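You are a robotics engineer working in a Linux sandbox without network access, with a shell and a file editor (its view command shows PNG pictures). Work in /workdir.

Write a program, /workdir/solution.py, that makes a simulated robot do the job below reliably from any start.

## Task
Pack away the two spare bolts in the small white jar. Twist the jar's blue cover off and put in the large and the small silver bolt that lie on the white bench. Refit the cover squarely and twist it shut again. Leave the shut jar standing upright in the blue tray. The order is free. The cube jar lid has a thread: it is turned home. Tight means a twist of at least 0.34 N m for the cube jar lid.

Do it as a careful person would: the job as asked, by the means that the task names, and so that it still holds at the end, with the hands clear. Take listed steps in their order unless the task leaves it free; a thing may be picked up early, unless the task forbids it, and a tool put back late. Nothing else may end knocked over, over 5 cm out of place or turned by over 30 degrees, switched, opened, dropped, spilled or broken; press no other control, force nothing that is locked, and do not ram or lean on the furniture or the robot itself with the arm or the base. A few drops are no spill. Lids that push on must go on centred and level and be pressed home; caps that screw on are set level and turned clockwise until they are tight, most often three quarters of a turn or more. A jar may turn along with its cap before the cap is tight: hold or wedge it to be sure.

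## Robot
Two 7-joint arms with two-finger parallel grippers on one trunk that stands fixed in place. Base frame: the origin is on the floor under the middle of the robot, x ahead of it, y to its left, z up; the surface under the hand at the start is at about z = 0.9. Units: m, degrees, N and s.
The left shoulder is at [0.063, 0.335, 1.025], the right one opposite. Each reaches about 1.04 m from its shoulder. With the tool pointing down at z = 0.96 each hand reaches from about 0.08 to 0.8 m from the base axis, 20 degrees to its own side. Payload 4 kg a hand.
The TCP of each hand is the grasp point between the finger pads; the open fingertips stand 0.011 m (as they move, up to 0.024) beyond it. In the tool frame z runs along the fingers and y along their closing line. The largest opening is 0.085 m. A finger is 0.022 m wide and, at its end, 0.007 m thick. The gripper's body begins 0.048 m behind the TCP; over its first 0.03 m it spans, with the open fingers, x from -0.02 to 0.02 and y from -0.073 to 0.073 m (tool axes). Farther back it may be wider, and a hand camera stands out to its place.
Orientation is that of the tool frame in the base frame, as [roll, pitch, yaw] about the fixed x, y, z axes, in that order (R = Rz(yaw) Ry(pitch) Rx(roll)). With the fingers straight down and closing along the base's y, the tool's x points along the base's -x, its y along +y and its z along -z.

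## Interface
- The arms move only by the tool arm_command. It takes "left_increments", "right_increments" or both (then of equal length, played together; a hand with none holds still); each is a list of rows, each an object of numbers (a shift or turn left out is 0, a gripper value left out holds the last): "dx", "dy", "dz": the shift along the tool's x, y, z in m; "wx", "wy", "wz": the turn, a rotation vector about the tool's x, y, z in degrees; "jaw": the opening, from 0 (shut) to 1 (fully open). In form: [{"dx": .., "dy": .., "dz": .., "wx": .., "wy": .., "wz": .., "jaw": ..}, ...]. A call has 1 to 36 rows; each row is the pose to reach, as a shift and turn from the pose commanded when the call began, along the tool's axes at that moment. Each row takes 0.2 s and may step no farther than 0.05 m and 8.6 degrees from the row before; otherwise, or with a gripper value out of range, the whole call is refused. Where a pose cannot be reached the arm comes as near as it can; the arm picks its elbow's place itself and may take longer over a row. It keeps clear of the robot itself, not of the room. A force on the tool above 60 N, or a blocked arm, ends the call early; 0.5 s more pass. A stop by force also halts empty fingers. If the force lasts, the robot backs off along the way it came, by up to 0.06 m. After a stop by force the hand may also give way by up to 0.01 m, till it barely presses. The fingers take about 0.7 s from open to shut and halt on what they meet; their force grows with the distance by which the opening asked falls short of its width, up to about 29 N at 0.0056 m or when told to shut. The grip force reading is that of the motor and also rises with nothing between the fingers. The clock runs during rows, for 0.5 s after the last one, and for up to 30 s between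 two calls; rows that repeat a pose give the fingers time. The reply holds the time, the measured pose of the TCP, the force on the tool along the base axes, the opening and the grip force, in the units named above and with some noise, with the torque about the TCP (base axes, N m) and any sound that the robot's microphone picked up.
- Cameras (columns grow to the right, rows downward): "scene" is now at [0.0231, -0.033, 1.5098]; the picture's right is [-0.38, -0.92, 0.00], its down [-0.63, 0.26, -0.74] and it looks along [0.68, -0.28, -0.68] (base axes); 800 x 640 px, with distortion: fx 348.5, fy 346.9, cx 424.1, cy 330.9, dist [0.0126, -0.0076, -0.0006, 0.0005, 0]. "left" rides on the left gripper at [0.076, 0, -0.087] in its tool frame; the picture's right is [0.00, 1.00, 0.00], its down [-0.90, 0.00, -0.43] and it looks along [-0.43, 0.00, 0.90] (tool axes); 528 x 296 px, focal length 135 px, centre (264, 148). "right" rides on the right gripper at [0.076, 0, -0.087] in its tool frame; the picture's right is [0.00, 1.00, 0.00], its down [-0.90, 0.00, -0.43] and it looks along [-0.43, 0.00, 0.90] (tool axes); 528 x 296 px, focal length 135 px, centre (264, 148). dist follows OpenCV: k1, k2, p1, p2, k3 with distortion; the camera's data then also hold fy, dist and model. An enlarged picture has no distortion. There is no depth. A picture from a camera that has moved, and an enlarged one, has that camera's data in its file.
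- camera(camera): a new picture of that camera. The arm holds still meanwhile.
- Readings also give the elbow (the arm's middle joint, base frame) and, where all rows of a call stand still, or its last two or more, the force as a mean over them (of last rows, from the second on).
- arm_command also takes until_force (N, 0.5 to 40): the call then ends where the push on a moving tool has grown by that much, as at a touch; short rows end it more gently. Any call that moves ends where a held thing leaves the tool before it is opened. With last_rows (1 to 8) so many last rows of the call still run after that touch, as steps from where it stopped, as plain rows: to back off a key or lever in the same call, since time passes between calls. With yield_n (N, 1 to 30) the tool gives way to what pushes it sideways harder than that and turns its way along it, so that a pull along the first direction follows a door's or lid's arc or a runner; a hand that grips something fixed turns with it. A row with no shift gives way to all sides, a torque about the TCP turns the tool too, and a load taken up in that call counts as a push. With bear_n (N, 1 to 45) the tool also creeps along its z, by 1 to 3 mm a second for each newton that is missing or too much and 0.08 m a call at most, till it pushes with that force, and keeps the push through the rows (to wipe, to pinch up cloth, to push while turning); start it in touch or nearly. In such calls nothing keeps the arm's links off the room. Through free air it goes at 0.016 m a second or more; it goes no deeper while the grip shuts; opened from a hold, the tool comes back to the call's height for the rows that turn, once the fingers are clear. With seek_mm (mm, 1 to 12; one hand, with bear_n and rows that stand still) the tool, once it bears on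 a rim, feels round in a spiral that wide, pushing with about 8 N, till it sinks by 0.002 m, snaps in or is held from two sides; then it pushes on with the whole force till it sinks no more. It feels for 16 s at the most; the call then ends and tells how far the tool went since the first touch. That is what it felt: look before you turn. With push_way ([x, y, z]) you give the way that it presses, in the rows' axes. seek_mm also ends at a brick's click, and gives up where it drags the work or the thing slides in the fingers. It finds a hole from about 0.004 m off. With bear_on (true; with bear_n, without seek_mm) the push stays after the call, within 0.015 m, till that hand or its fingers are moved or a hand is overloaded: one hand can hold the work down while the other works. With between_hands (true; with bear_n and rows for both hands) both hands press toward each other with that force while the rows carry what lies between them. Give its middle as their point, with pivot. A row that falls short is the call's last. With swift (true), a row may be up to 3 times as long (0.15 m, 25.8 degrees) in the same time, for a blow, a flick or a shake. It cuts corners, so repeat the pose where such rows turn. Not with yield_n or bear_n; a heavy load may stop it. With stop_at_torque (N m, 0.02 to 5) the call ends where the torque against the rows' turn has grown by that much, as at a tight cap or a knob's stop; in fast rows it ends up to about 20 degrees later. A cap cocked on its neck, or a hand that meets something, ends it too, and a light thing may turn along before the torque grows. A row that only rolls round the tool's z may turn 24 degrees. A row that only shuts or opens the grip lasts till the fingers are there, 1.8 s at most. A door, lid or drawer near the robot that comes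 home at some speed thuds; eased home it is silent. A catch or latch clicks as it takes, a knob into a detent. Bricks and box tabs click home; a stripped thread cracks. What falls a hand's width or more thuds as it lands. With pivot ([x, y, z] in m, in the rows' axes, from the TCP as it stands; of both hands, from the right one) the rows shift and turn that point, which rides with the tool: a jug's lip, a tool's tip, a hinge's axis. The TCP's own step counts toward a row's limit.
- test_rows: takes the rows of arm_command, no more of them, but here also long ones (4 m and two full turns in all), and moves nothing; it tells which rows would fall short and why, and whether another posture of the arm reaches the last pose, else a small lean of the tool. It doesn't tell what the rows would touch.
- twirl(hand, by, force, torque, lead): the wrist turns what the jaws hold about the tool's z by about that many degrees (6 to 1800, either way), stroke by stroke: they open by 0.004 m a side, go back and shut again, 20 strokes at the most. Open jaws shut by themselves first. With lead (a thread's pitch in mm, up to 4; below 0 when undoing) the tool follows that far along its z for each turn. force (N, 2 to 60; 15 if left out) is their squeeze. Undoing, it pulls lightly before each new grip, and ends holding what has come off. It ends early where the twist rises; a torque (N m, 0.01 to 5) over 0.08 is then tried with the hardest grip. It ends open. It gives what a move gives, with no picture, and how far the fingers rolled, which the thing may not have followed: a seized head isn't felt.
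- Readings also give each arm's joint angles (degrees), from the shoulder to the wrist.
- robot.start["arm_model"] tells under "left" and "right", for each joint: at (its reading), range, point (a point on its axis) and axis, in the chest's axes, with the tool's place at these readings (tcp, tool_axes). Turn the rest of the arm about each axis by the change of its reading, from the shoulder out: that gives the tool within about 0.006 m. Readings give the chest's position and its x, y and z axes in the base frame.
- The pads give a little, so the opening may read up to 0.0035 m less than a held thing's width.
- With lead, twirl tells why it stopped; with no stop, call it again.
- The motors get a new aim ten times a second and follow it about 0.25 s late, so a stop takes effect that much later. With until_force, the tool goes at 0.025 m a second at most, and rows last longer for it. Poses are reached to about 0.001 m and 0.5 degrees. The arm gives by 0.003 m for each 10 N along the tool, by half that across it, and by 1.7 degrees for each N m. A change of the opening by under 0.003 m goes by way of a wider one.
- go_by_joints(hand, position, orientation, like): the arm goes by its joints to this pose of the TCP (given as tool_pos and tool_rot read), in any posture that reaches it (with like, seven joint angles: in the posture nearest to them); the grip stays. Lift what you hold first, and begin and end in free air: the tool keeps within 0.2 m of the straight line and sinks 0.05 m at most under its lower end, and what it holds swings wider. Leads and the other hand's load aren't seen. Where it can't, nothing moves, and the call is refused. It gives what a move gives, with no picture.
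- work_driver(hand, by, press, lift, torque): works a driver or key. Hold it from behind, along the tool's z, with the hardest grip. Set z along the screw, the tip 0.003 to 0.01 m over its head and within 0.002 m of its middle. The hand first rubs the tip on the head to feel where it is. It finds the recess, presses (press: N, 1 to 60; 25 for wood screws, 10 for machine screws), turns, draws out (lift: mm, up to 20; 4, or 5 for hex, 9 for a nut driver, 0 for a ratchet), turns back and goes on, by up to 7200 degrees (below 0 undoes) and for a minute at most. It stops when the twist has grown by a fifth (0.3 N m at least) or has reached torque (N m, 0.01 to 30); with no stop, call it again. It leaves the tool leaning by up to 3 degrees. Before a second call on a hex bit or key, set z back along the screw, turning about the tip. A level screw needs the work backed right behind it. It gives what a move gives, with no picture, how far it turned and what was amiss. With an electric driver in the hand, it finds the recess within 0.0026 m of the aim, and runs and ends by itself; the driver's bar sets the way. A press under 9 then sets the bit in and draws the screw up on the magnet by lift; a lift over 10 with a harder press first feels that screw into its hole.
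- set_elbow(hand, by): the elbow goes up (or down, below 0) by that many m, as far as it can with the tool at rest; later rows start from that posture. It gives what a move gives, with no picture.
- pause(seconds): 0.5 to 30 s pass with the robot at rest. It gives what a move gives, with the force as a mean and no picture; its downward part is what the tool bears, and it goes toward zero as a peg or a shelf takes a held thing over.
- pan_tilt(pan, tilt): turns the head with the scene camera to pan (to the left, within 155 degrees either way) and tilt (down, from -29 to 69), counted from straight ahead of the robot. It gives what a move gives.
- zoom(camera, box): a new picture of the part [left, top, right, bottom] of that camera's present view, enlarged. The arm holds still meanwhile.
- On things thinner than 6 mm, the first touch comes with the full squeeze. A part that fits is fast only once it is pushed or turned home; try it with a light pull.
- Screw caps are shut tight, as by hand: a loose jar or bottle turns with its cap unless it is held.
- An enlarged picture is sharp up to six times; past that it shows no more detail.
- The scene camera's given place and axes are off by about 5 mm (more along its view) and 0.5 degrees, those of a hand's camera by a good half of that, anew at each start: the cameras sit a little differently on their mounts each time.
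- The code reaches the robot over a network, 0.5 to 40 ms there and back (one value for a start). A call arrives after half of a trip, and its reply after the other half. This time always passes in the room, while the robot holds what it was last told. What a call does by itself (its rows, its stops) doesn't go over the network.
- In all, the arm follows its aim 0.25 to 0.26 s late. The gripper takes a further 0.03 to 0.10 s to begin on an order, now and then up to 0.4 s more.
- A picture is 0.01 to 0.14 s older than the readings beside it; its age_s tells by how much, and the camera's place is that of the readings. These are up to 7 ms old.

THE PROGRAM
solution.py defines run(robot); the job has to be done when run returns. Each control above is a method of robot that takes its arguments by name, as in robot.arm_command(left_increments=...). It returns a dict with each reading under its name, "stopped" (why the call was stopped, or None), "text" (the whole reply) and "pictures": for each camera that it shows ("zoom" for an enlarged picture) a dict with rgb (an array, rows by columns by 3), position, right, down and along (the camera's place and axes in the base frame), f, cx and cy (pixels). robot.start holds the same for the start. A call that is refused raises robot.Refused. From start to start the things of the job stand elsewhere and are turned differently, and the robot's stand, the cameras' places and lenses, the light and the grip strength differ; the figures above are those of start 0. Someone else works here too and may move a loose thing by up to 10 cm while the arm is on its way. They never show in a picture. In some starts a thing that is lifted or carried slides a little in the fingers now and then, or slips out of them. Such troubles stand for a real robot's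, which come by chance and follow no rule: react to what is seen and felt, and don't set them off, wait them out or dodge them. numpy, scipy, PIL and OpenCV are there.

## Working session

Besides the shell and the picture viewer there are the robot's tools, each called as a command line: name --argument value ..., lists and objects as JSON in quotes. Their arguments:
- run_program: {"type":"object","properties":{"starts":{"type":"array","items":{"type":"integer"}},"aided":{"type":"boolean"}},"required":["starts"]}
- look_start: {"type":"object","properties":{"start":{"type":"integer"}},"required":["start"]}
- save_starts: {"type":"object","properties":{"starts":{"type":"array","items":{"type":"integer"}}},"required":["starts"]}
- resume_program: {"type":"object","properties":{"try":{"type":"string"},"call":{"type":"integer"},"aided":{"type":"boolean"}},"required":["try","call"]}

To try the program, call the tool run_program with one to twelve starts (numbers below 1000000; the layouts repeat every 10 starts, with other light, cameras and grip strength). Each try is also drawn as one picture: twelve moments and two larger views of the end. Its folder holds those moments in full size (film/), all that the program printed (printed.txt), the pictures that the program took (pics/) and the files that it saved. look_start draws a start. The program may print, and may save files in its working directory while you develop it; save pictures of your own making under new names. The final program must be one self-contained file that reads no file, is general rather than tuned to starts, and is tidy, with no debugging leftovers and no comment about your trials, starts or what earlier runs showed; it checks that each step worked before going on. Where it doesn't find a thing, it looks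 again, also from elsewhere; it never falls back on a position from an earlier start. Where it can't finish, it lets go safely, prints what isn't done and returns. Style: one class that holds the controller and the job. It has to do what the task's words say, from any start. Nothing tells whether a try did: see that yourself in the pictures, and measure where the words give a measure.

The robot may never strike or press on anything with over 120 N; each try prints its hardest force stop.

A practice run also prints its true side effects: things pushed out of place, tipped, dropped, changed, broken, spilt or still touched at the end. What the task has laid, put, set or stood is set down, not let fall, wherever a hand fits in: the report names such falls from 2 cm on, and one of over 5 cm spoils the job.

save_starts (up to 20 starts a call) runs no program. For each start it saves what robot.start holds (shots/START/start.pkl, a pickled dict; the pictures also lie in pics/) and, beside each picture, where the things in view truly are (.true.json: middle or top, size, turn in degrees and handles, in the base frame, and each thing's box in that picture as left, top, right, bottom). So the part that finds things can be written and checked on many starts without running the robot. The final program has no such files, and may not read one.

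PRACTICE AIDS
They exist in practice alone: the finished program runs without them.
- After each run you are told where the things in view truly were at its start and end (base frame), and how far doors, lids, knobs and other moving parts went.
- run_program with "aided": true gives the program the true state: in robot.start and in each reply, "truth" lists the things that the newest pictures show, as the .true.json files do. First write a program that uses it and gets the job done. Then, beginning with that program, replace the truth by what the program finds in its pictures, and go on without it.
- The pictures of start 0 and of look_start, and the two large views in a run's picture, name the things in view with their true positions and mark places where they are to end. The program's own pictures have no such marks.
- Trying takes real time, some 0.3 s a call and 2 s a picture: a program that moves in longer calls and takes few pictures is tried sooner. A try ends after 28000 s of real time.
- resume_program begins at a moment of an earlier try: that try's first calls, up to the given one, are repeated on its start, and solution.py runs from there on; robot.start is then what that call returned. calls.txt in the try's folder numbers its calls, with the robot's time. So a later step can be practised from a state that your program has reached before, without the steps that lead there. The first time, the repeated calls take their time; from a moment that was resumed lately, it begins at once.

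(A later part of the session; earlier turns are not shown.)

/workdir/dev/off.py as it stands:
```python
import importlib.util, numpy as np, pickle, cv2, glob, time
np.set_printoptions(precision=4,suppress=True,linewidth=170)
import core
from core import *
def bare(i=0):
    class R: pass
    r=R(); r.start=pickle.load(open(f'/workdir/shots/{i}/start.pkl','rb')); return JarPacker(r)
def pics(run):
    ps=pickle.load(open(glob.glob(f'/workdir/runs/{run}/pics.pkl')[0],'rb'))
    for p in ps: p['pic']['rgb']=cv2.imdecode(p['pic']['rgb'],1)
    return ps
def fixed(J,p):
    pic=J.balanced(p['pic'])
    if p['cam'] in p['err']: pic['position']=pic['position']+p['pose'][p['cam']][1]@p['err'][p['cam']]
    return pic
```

View /workdir/runs/013_start3/film.png

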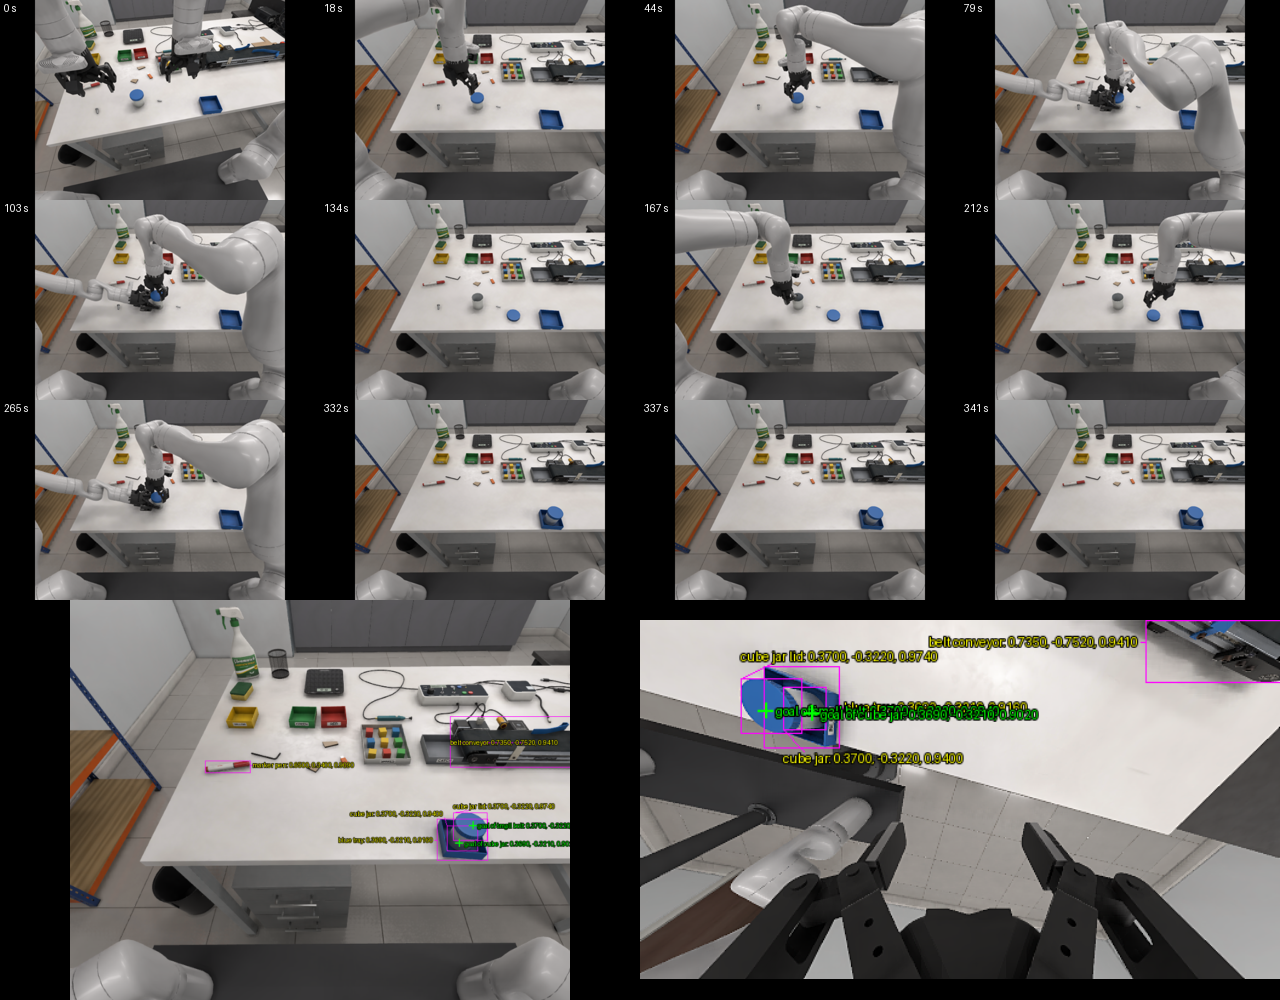

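```bash
cd /workdir/runs; ls -la --time-style=full-iso 013_start3 013_start10 | cut -c30-; cd 013_start3; grep -n "TRUTH\|STOP\|pack_bolt/measure/look_down/look\|seat_lid" log.txt | sed -e 's/ q\[[^]]*\]//; s/ F\[.*w0/ w0/' | cut -c1-200 | tail -75; grep -B6 -A1 "no way" ../013_start10/log.txt | cut -c1-220
```

```text
 4096 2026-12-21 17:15:53.947162110 +0000 .
 4096 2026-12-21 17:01:55.399133210 +0000 ..
 4844 1970-01-01 00:00:00.000000000 +0000 calls.txt
 4096 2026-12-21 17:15:53.899162108 +0000 film
95583 1970-01-01 00:00:00.000000000 +0000 film.png
46369 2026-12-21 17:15:24.279161088 +0000 log.txt
 4096 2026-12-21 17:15:20.771160967 +0000 pics
69338 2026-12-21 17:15:24.347161090 +0000 pics.pkl
  530 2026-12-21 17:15:24.279161088 +0000 printed.txt
51011 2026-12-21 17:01:55.404296310 +0000 solution.py



 4096 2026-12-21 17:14:08.663158482 +0000 .
 4096 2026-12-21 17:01:55.399133210 +0000 ..
 4205 1970-01-01 00:00:00.000000000 +0000 calls.txt
 4096 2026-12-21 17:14:07.495158441 +0000 film
67721 1970-01-01 00:00:00.000000000 +0000 film.png
42105 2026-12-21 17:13:38.475157441 +0000 log.txt
 4096 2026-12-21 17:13:37.503199272 +0000 pics
02806 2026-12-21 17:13:38.543157443 +0000 pics.pkl
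  530 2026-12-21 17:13:38.475157441 +0000 printed.txt
51011 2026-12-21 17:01:55.077965924 +0000 solution.py
226:      TRUTH large bolt [0.474, 0.045, 0.911] 142.0 1
227:      TRUTH small bolt [0.461, 0.063, 0.908] -172.0 118
228:      TRUTH cube jar lid [0.472, 0.048, 0.974] 60.0 1
231:      TRUTH large bolt [0.474, 0.045, 0.911] 143.0 1
232:      TRUTH small bolt [0.462, 0.063, 0.909] -172.0 118
233:      TRUTH cube jar lid [0.473, 0.048, 0.974] 61.0 1
235:      TRUTH cube jar [0.473, 0.049, 0.938] -91.0 1
236:      TRUTH large bolt [0.475, 0.045, 0.911] 143.0 1
238:      TRUTH cube jar [0.471, 0.048, 0.938] -91.0 1
239:      TRUTH large bolt [0.473, 0.044, 0.911] 142.0 1
240:      TRUTH small bolt [0.461, 0.062, 0.908] -172.0 118
241:      TRUTH cube jar lid [0.472, 0.047, 0.974] 60.0 1
243:      TRUTH cube jar [0.472, 0.048, 0.938] -91.0 1
244:      TRUTH large bolt [0.474, 0.044, 0.911] 142.0 1
245:      TRUTH small bolt [0.462, 0.062, 0.908] -172.0 118
246:      TRUTH cube jar lid [0.472, 0.048, 0.973] -16.0 1
249:      TRUTH cube jar [0.472, 0.049, 0.938] -91.0 1
250:      TRUTH large bolt [0.474, 0.045, 0.911] 142.0 1
251:      TRUTH small bolt [0.462, 0.063, 0.908] -172.0 118
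252:      TRUTH cube jar lid [0.473, 0.048, 0.973] -16.0 1
254:      TRUTH large bolt [0.474, 0.045, 0.911] 143.0 1
255:      TRUTH cube jar lid [0.473, 0.049, 0.973] -16.0 1
257:      TRUTH cube jar [0.471, 0.048, 0.938] -91.0 1
258:      TRUTH large bolt [0.474, 0.044, 0.911] 142.0 1
259:      TRUTH small bolt [0.461, 0.062, 0.908] -172.0 118
260:      TRUTH cube jar lid [0.472, 0.048, 0.973] -16.0 1
262:      TRUTH cube jar [0.472, 0.048, 0.938] -91.0 1
263:      TRUTH small bolt [0.462, 0.062, 0.908] -172.0 118
264:      TRUTH cube jar lid [0.472, 0.048, 0.972] -93.0 1
267:      TRUTH cube jar [0.472, 0.049, 0.938] -91.0 1
268:      TRUTH large bolt [0.474, 0.045, 0.911] 142.0 1
269:      TRUTH small bolt [0.461, 0.063, 0.908] -172.0 118
272:      TRUTH cube jar [0.471, 0.048, 0.938] -91.0 1
273:      TRUTH large bolt [0.474, 0.044, 0.911] 142.0 1
274:      TRUTH small bolt [0.461, 0.062, 0.909] -172.0 118
275:      TRUTH cube jar lid [0.472, 0.047, 0.972] -93.0 1
276:136 t279 shut_jar/turn_lid/move r p[0.4718 0.047 0.9818] az-67 w0.0684 STOP:stopped in row 7 (right hand): the torque grew by the amount asked; the commanded pose is  ["right joints allow a turn a
277:      TRUTH cube jar [0.472, 0.048, 0.938] -91.0 1
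278:      TRUTH small bolt [0.462, 0.062, 0.908] -172.0 118
279:      TRUTH cube jar lid [0.472, 0.047, 0.972] -115.0 1
282:      TRUTH cube jar [0.472, 0.048, 0.938] -92.0 1
283:      TRUTH cube jar lid [0.472, 0.048, 0.972] -115.0 1
285:      TRUTH small bolt [0.461, 0.062, 0.908] -172.0 118
287:140 t291 shut_jar/turn_lid/move r p[0.4711 0.0481 0.983] az-65 w0.0689 STOP:stopped in row 22 (right hand): the torque grew by the amount asked; the commanded pose is ["right joints allow a turn a
288:      TRUTH cube jar [0.471, 0.048, 0.938] -94.0 0
289:      TRUTH large bolt [0.474, 0.043, 0.911] 140.0 0
290:      TRUTH small bolt [0.462, 0.062, 0.908] -174.0 119
291:      TRUTH cube jar lid [0.471, 0.048, 0.972] -135.0 0
294:      TRUTH cube jar [0.471, 0.048, 0.938] -93.0 0
295:      TRUTH large bolt [0.473, 0.044, 0.911] 140.0 0
296:      TRUTH small bolt [0.461, 0.062, 0.908] -174.0 119
298:      TRUTH small bolt [0.462, 0.062, 0.908] -174.0 119
300:      TRUTH small bolt [0.461, 0.062, 0.908] -174.0 119
301:      TRUTH cube jar lid [0.471, 0.048, 0.971] -135.0 0
313:      TRUTH cube jar [0.471, 0.047, 0.938] -93.0 0
314:      TRUTH large bolt [0.473, 0.043, 0.911] 140.0 0
315:      TRUTH small bolt [0.462, 0.062, 0.908] -174.0 119
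316:      TRUTH cube jar lid [0.471, 0.047, 0.972] -135.0 0
318:      TRUTH cube jar [0.472, 0.048, 0.992] -93.0 0
319:      TRUTH large bolt [0.474, 0.044, 0.965] 140.0 0
320:      TRUTH small bolt [0.462, 0.062, 0.962] -174.0 119
321:      TRUTH cube jar lid [0.472, 0.048, 1.026] -135.0 0
323:      TRUTH cube jar [0.296, -0.324, 0.99] -93.0 0
324:      TRUTH large bolt [0.298, -0.328, 0.963] 140.0 0
325:      TRUTH small bolt [0.286, -0.31, 0.96] -174.0 119
326:      TRUTH cube jar lid [0.296, -0.324, 1.024] -135.0 0
330:      TRUTH cube jar [0.369, -0.322, 0.99] -93.0 0
331:      TRUTH large bolt [0.372, -0.326, 0.963] 140.0 0
332:      TRUTH small bolt [0.36, -0.308, 0.96] -174.0 119
333:      TRUTH cube jar lid [0.369, -0.322, 1.024] -135.0 0
334:158 t323 stand_in_tray/stand_jar/lower r p[0.3689 -0.3223 0.9743] az3 w0.0690 STOP:stopped in row 16 (right hand): the force on the tool changed by as much as was asked; the ["right joints allow a
335:      TRUTH cube jar [0.37, -0.322, 0.94] -93.0 0
336:      TRUTH large bolt [0.372, -0.326, 0.913] 140.0 0
337:      TRUTH small bolt [0.36, -0.308, 0.91] -174.0 119
338:      TRUTH cube jar lid [0.37, -0.322, 0.974] -135.0 0
162 t335 shut_jar/rise/move r p[0.4391 0.0754 1.0254] az-64 F[0.8 0.4 0.1] T[0.03 0.0 -0.02] w0.0853 q[55 35 16 62 -9 84 -105] ["right joints allow a turn about the tool's z of: [80.0, -310.0]"]
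163 t336 shut_jar/unclamp/jaws l p[0.4388 0.0788 0.936] az-92 F[-0.3 0.0 0.0] T[0.0 -0.01 0.02] w0.0852 q[-42 61 -56 116 -46 37 137] ["left joints allow a turn about the tool's z of: [150.0, -330.0]"]
      TRUTH cube jar lid [0.439, 0.077, 0.971] -148.0 0
164 t338 shut_jar/unclamp/move l p[0.4411 0.1399 0.9582] az-92 F[0.1 0.1 0.0] T[-0.01 0.02 0.0] w0.0852 q[-49 56 -53 114 -41 48 132] ["left joints allow a turn about the tool's z of: [150.0, -330.0]"]
165 t340 shut_jar/unclamp/move l p[0.4456 0.2502 1.0848] az-92 F[-0.5 0.3 -0.8] T[0.01 0.04 0.0] w0.0852 q[-62 44 -56 100 -36 76 118] ["left joints allow a turn about the tool's z of: [160.0, -320.0]"]
166 t341 shut_jar/unclamp/park/move l p[0.4445 0.2502 1.1101] az-92 F[0.5 -0.3 -0.5] T[0.03 -0.02 0.03] w0.0852 q[-63 41 -57 98 -37 79 115] ["left joints allow a turn about the tool's z of: [160.0, -310.0]"]
!!! Looking again: it found no way there; nothing moved
167 t342 let_go/jaws r p[0.4392 0.0755 1.0248] az-64 F[-0.2 0.0 0.3] T[-0.02 0.01 -0.01] w0.0853 q[55 35 16 62 -9 84 -105] ["right joints allow a turn about the tool's z of: [80.0, -310.0]"]
```

```bash
cd /workdir/runs/013_start3; awk '/^10[7-9] |^11[0-8] /{p=1} /^119 /{p=0} p' log.txt | grep -v "bolt\|cube jar \[" | sed -e 's/ q\[[^]]*\]//' | cut -c1-150; awk '/^5[0-6] /{p=1} /^57 /{p=0} p' log.txt | grep -v "bolt\|cube jar \[" | cut -c1-120; ls -l --time-style=full-iso pics | awk '{print $7,$9}' | cut -c1-8,19- | tr '\n' ' '; cd /workdir/dev; python3 - <<'E'
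from off import *
ims=[]
for run in ('013_start3','013_start10'):
    ps=pics(run)
    sel=[p for p in ps if 'lid_in_hand' in p['stack'] or 'stand_in_tray/measure' in p['stack']]+[p for p in ps if 'pack_bolt/measure' in p['stack']][1::2]
    ims.append(np.hstack([p['pic']['rgb'] for p in sel[:4]]))
    t=ps[-1]['pic']['rgb']
cv2.imwrite('/tmp/a.png',np.vstack(ims)[...,::-1])
E
```

```text
107 t209 shut_jar/take_lid/measure/look_down/look
    = find_blue lid (1.0000 [0.4006 -0.1406 0.9133]) cpu0.1
108 t210 shut_jar/take_lid/jaws r p[0.3349 -0.1788 1.0243] az30 F[0.4 0.5 0.6] T[0.03 0.02 0.01] w0.0852 ["right joints allow a turn about the tool's 
109 t212 shut_jar/take_lid/hover/move r p[0.4001 -0.1401 1.0245] az30 F[0.2 -0.3 -0.4] T[0.03 0.01 0.01] w0.0852 ["right joints allow a turn about the
110 t218 shut_jar/take_lid/lower r p[0.3998 -0.1408 0.9184] az30 F[-0.4 0.2 -0.1] T[-0.01 0.02 0.01] w0.0852 ["right joints allow a turn about the too
111 t219 shut_jar/take_lid/take/grip/jaws r p[0.4 -0.1408 0.9186] az30 F[-0.2 -0.7 -0.3] T[0.04 0.0 0.01] w0.0683 ["right joints allow a turn about th
      TRUTH cube jar lid [0.4, -0.14, 0.907] -145.0 0
112 t222 shut_jar/seat_lid/measure/look_down/hover/rise/move r p[0.3997 -0.1397 1.0247] az30 F[-0.1 -0.3 0.6] T[0.04 -0.03 0.02] w0.0683 ["right joint
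      TRUTH cube jar lid [0.4, -0.14, 1.013] -145.0 0
113 t224 shut_jar/seat_lid/measure/look_down/hover/move r p[0.4169 0.1018 1.0256] az-45 F[-0.1 -0.3 0.3] T[0.02 0.01 -0.03] w0.0683 ["right joints all
      TRUTH cube jar lid [0.417, 0.102, 1.021] 137.0 2
114 t224 shut_jar/seat_lid/measure/look_down/look
      TRUTH cube jar lid [0.417, 0.101, 1.021] 137.0 2
    = find_mouth  (0.9707 [0.4715 0.0472]) cpu0.1
115 t224 shut_jar/seat_lid/lid_in_hand/look
      TRUTH cube jar lid [0.418, 0.101, 1.021] 137.0 2
    = find_blue lid (0.9782 [0.4175 0.1004 1.0287]) cpu0.1
    = lid_in_hand  [0.0014 0.0006 -0.0032] cpu0.2
116 t226 shut_jar/seat_lid/move r p[0.4712 0.0488 1.027] az-45 F[0.3 0.0 0.2] T[-0.01 0.02 -0.02] w0.0683 ["right joints allow a turn about the tool's
      TRUTH cube jar lid [0.472, 0.049, 1.022] 137.0 2
117 t230 shut_jar/seat_lid/lower r p[0.4714 0.049 0.9805] az-45 F[-0.9 0.1 0.7] T[0.01 -0.04 0.02] w0.0683 STOP:stopped in row 15 (right hand): the fo
      TRUTH cube jar lid [0.472, 0.049, 0.975] 137.0 2
118 t232 shut_jar/clamp/jaws l p[0.3605 0.5503 1.17] az-24 F[0.0 0.0 0.0] T[-0.02 -0.04 0.02] w0.0856 ["left joints allow a turn about the tool's z of
      TRUTH cube jar lid [0.471, 0.048, 0.975] 137.0 2
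50 t101 open_jar/turn_lid/move r p[0.4701 0.0492 0.9857] az-45 F[0.2 -0.6 -0.3] T[0.03 0.04 -0.01] w0.0681 q[53 37 20 66
      TRUTH cube jar lid [0.47, 0.049, 0.975] -145.0 0
    = turn_lid  (76.6436 False) cpu0.0
51 t103 open_jar/move r p[0.4707 0.0488 0.9994] az-45 F[0.2 0.0 -0.1] T[0.01 -0.01 0.01] w0.0681 q[52 37 20 64 -12 81 -8
      TRUTH cube jar lid [0.471, 0.048, 0.988] -145.0 0
    = lid_place  [0.4000 -0.1400] cpu0.0
52 t104 open_jar/hover/rise/move r p[0.471 0.0485 1.0101] az-45 F[-0.1 -0.1 -0.1] T[-0.02 -0.01 -0.02] w0.0681 q[52 36 2
      TRUTH cube jar lid [0.471, 0.048, 0.999] -145.0 0
53 t107 open_jar/hover/move r p[0.4006 -0.1391 1.0088] az-45 F[-0.2 -0.3 -0.8] T[0.01 -0.03 -0.01] w0.0681 q[46 14 22 99
      TRUTH cube jar lid [0.401, -0.139, 0.998] -145.0 0
54 t112 open_jar/lower r p[0.4007 -0.1398 0.9184] az-45 F[-0.9 0.4 0.3] T[-0.02 0.05 0.02] w0.0681 q[44 20 20 109 -9 53 
      TRUTH cube jar lid [0.401, -0.14, 0.907] -145.0 0
55 t113 open_jar/jaws r p[0.4007 -0.1398 0.9184] az-45 F[0.7 0.5 -0.4] T[0.03 -0.03 0.02] w0.0850 q[44 20 20 109 -9 53 -
56 t115 open_jar/rise/move r p[0.4001 -0.1406 1.0241] az-45 F[0.3 0.9 -0.2] T[-0.01 -0.01 0.02] w0.0850 q[46 13 21 97 -5
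  00:00:00 000_left.json 00:00:00 000_left.png 00:00:00 000_right.json 00:00:00 000_right.png 00:00:00 000_scene.json 00:00:00 000_scene.png 00:00:00 006_scene.json 00:00:00 006_scene.png 00:00:00 007_zoom.json 00:00:00 007_zoom.png 00:00:00 008_zoom.json 00:00:00 008_zoom.png 00:00:00 009_zoom.json 00:00:00 009_zoom.png 00:00:00 013_zoom.json 00:00:00 013_zoom.png 00:00:00 015_zoom.json 00:00:00 015_zoom.png 00:00:00 019_zoom.json 00:00:00 019_zoom.png 00:00:00 026_zoom.json 00:00:00 026_zoom.png 00:00:00 028_zoom.json 00:00:00 028_zoom.png 00:00:00 032_zoom.json 00:00:00 032_zoom.png 00:00:00 034_zoom.json 00:00:00 034_zoom.png 00:00:00 087_zoom.json 00:00:00 087_zoom.png 00:00:00 091_zoom.json 00:00:00 091_zoom.png 00:00:00 099_zoom.json 00:00:00 099_zoom.png 00:00:00 108_zoom.json 00:00:00 108_zoom.png 00:00:00 114_zoom.json 00:00:00 114_zoom.png 00:00:00 117_zoom.json 00:00:00 117_zoom.png 00:00:00 125_zoom.json 00:00:00 125_zoom.png 00:00:00 133_zoom.json 00:00:00 133_zoom.png 00:00:00 135_zoom.json 00:00:00 135_zoom.png 00:00:00 144_zoom.json 00:00:00 144_zoom.png 00:00:00 145_zoom.json 00:00:00 145_zoom.png 00:00:00 184_zoom.json 00:00:00 184_zoom.png 00:00:00 192_zoom.json 00:00:00 192_zoom.png 00:00:00 200_scene.json 00:00:00 200_scene.png 00:00:00 201_zoom.json 00:00:00 201_zoom.png 00:00:00 202_zoom.json 00:00:00 202_zoom.png 00:00:00 203_zoom.json 00:00:00 203_zoom.png 00:00:00 204_scene.json 00:00:00 204_scene.png 00:00:00 205_zoom.json 00:00:00 205_zoom.png 00:00:00 206_zoom.json 00:00:00 206_zoom.png 00:00:00 207_zoom.json 00:00:00 207_zoom.png 00:00:00 208_scene.json 00:00:00 208_scene.png 00:00:00 209_zoom.json 00:00:00 209_zoom.png 00:00:00 210_zoom.json 00:00:00 210_zoom.png 00:00:00 211_zoom.json 00:00:00 211_zoom.png 00:00:00 212_scene.json 00:00:00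 212_scene.png 00:00:00 213_zoom.json 00:00:00 213_zoom.png 00:00:00 214_zoom.json 00:00:00 214_zoom.png 00:00:00 215_zoom.json 00:00:00 215_zoom.png 00:00:00 216_scene.json 00:00:00 216_scene.png 00:00:00 217_zoom.json 00:00:00 217_zoom.png 00:00:00 218_zoom.json 00:00:00 218_zoom.png 00:00:00 219_zoom.json 00:00:00 219_zoom.png 00:00:00 220_scene.json 00:00:00 220_scene.png 00:00:00 221_zoom.json 00:00:00 221_zoom.png 00:00:00 222_zoom.json 00:00:00 222_zoom.png 00:00:00 223_zoom.json 00:00:00 223_zoom.png 00:00:00 224_scene.json 00:00:00 224_scene.png 00:00:00 225_zoom.json 00:00:00 225_zoom.png 00:00:00 226_zoom.json 00:00:00 226_zoom.png 00:00:00 227_zoom.json 00:00:00 227_zoom.png 00:00:00 228_scene.json 00:00:00 228_scene.png 00:00:00 229_zoom.json 00:00:00 229_zoom.png 00:00:00 230_zoom.json 00:00:00 230_zoom.png 00:00:00 231_zoom.json 00:00:00 231_zoom.png 00:00:00 232_scene.json 00:00:00 232_scene.png 00:00:00 233_zoom.json 00:00:00 233_zoom.png 00:00:00 234_zoom.json 00:00:00 234_zoom.png 00:00:00 235_zoom.json 00:00:00 235_zoom.png 
```

View /tmp/a.png

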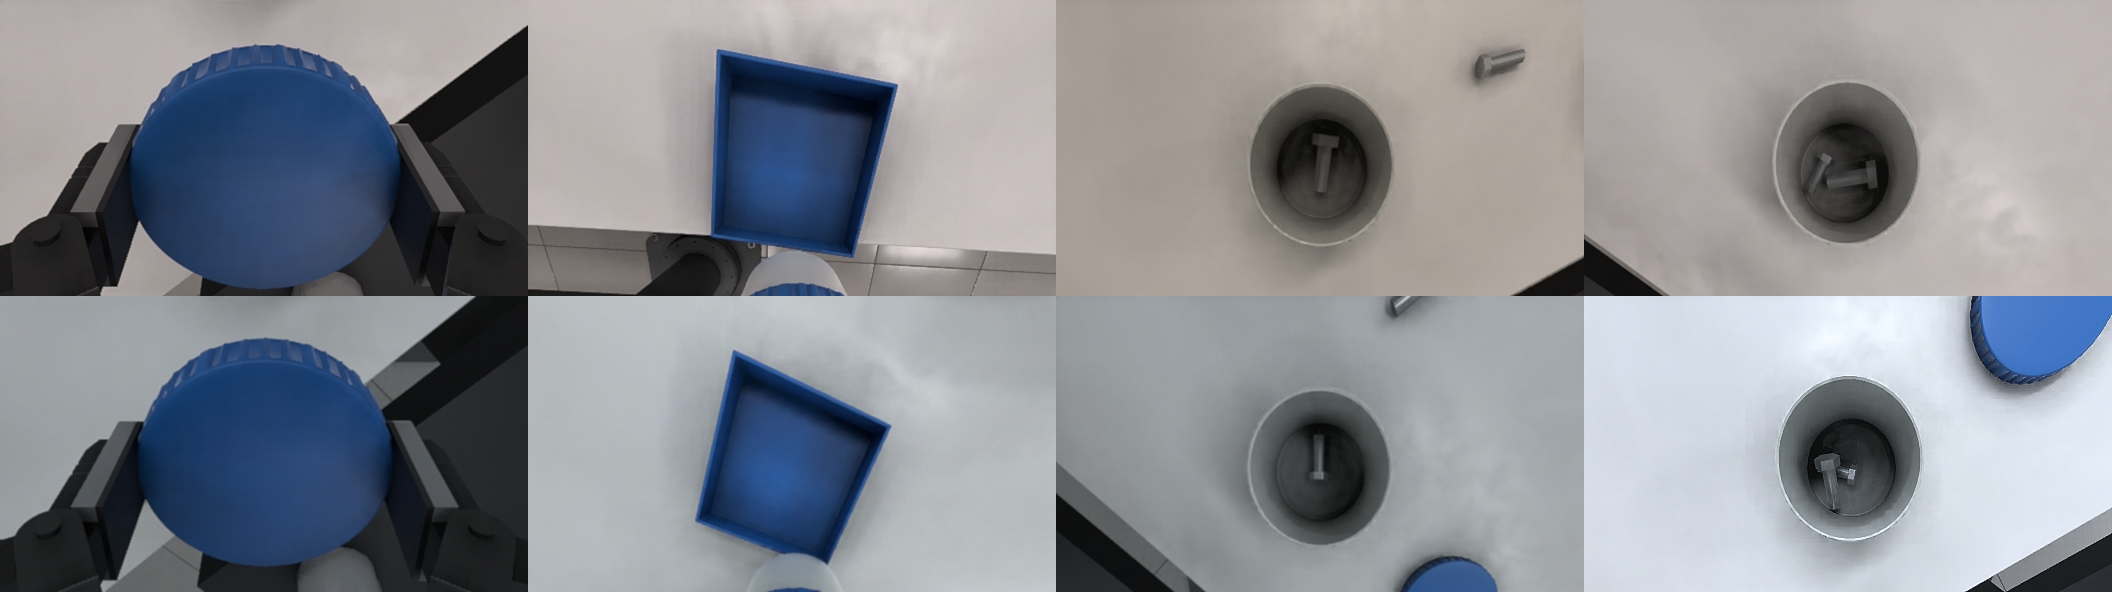

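```bash
cd /workdir; wc -l dev/core.py dev/hook.py; cat dev/build.sh; cat dev/hook.py; ls runs | tail -30
```

```text
  927 dev/core.py
   57 dev/hook.py
  984 total
cd /workdir/dev; cat core.py hook.py > ../solution.py


# ---- development logging
import sys, pickle, time, traceback
_LOG = open('log.txt', 'w', buffering=1)
_PICS = []
_N = [0]
def _fmt(v):
    if isinstance(v, (tuple, list)): return '(' + ' '.join(_fmt(a) for a in v) + ')'
    if isinstance(v, np.ndarray): return '[' + ' '.join('%.4f' % a for a in v.ravel()[:6]) + ']'
    if isinstance(v, (float, np.floating)): return '%.4f' % v
    if isinstance(v, dict): return '<d>'
    return str(v)
_SEEN = {}
_call0 = JarPacker.call
def _call(self, name, **kw):
    r = _call0(self, name, **kw); _N[0] += 1
    stack = '/'.join(f.name for f in traceback.extract_stack()[:-1] if f.name in JarPacker.__dict__ and f.name not in ('work', 'advance', 'play'))
    h = kw.get('hand') or ('left' if 'left_increments' in kw else 'right' if 'right_increments' in kw else None)
    s = '%d t%.0f %s' % (_N[0], self.now['time_s'], stack)
    if h:
        n = self.now
        s += ' %s p%s az%.0f F%s T%s w%.4f q%s' % (h[0], n[h + '_tool_pos'], n[h + '_tool_rot'][2], n[h + '_contact_force'], n[h + '_torque'], n[h + '_grip_width'], [round(a) for a in n[h + '_joint angles']])
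        s = s.replace(', ', ' ')
    extra = [l for l in r['text'].split('\n') if l and not l.startswith(('left_', 'right_', 'chest', 'head', 'time_s', 'stopped'))]
    if r.get('stopped'): s += ' STOP:' + str(r['stopped'])[:90]
    if extra and name != 'zoom' and name != 'camera': s += ' ' + str(extra)[:160]
    print(s, file=_LOG)
    for t in r.get('truth') or []:
        if 'centre' in t and any(k in t['name'] for k in ('jar', 'bolt', 'blue tray')):
            now = (t['centre'], t['yaw'], t['tilt'])
            if _SEEN.get(t['name']) != now: print('      TRUTH', t['name'], *now, file=_LOG)
            _SEEN[t['name']] = now
    for c, p in (r.get('pictures') or {}).items():
        _PICS.append(dict(n=_N[0], stack=stack, cam=kw.get('camera'), pic=dict(p, rgb=cv2.imencode('.png', p['rgb'])[1]), truth=dict(_SEEN), err=dict(self.camera_error), pose={a: self.pose(a) for a in HANDS}))
    return r
JarPacker.call = _call
def _wrap(name):
    f = getattr(JarPacker, name)
    def g(self, *a, **k):
        t = time.process_time()
        r = f(self, *a, **k)
        if name == 'survey': print('    = survey jar', _fmt(self.jar), 'lid', _fmt(self.lid), 'tray', _fmt(self.tray), 'bolts', _fmt(self.bolts), file=_LOG)
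        elif name == 'calibrate': print('    = calibrate', a, _fmt(self.camera_error[a[0]]), _fmt(self.jar), file=_LOG)
        else: print('    =', name, a[1] if name == 'find_blue' else '', _fmt(r), 'cpu%.1f' % (time.process_time() - t), file=_LOG)
        return r
    setattr(JarPacker, name, g)
for _n in ('find_blue', 'find_mouth', 'find_specks', 'find_bolt', 'survey', 'calibrate', 'lid_in_hand', 'turn_lid', 'lid_place'): _wrap(_n)
_print0 = print
def print(*a, **k):
    _print0(*a, **k)
    if 'file' not in k: _print0('!!!', *a, file=_LOG)
def run(robot):
    try: JarPacker(robot).work()
    finally:
        print('calls', _N[0], 'pics', len(_PICS))
        pickle.dump(_PICS, open('pics.pkl', 'wb'))
002_start3
003_start3
004_start3
005_start3
006_start3
007_start3
008_start3
009_start3
010_start3
011_start3
012_start10
012_start11
012_start12
012_start13
012_start15
012_start16
012_start17
012_start18
012_start19
012_start4
013_start10
013_start3
```

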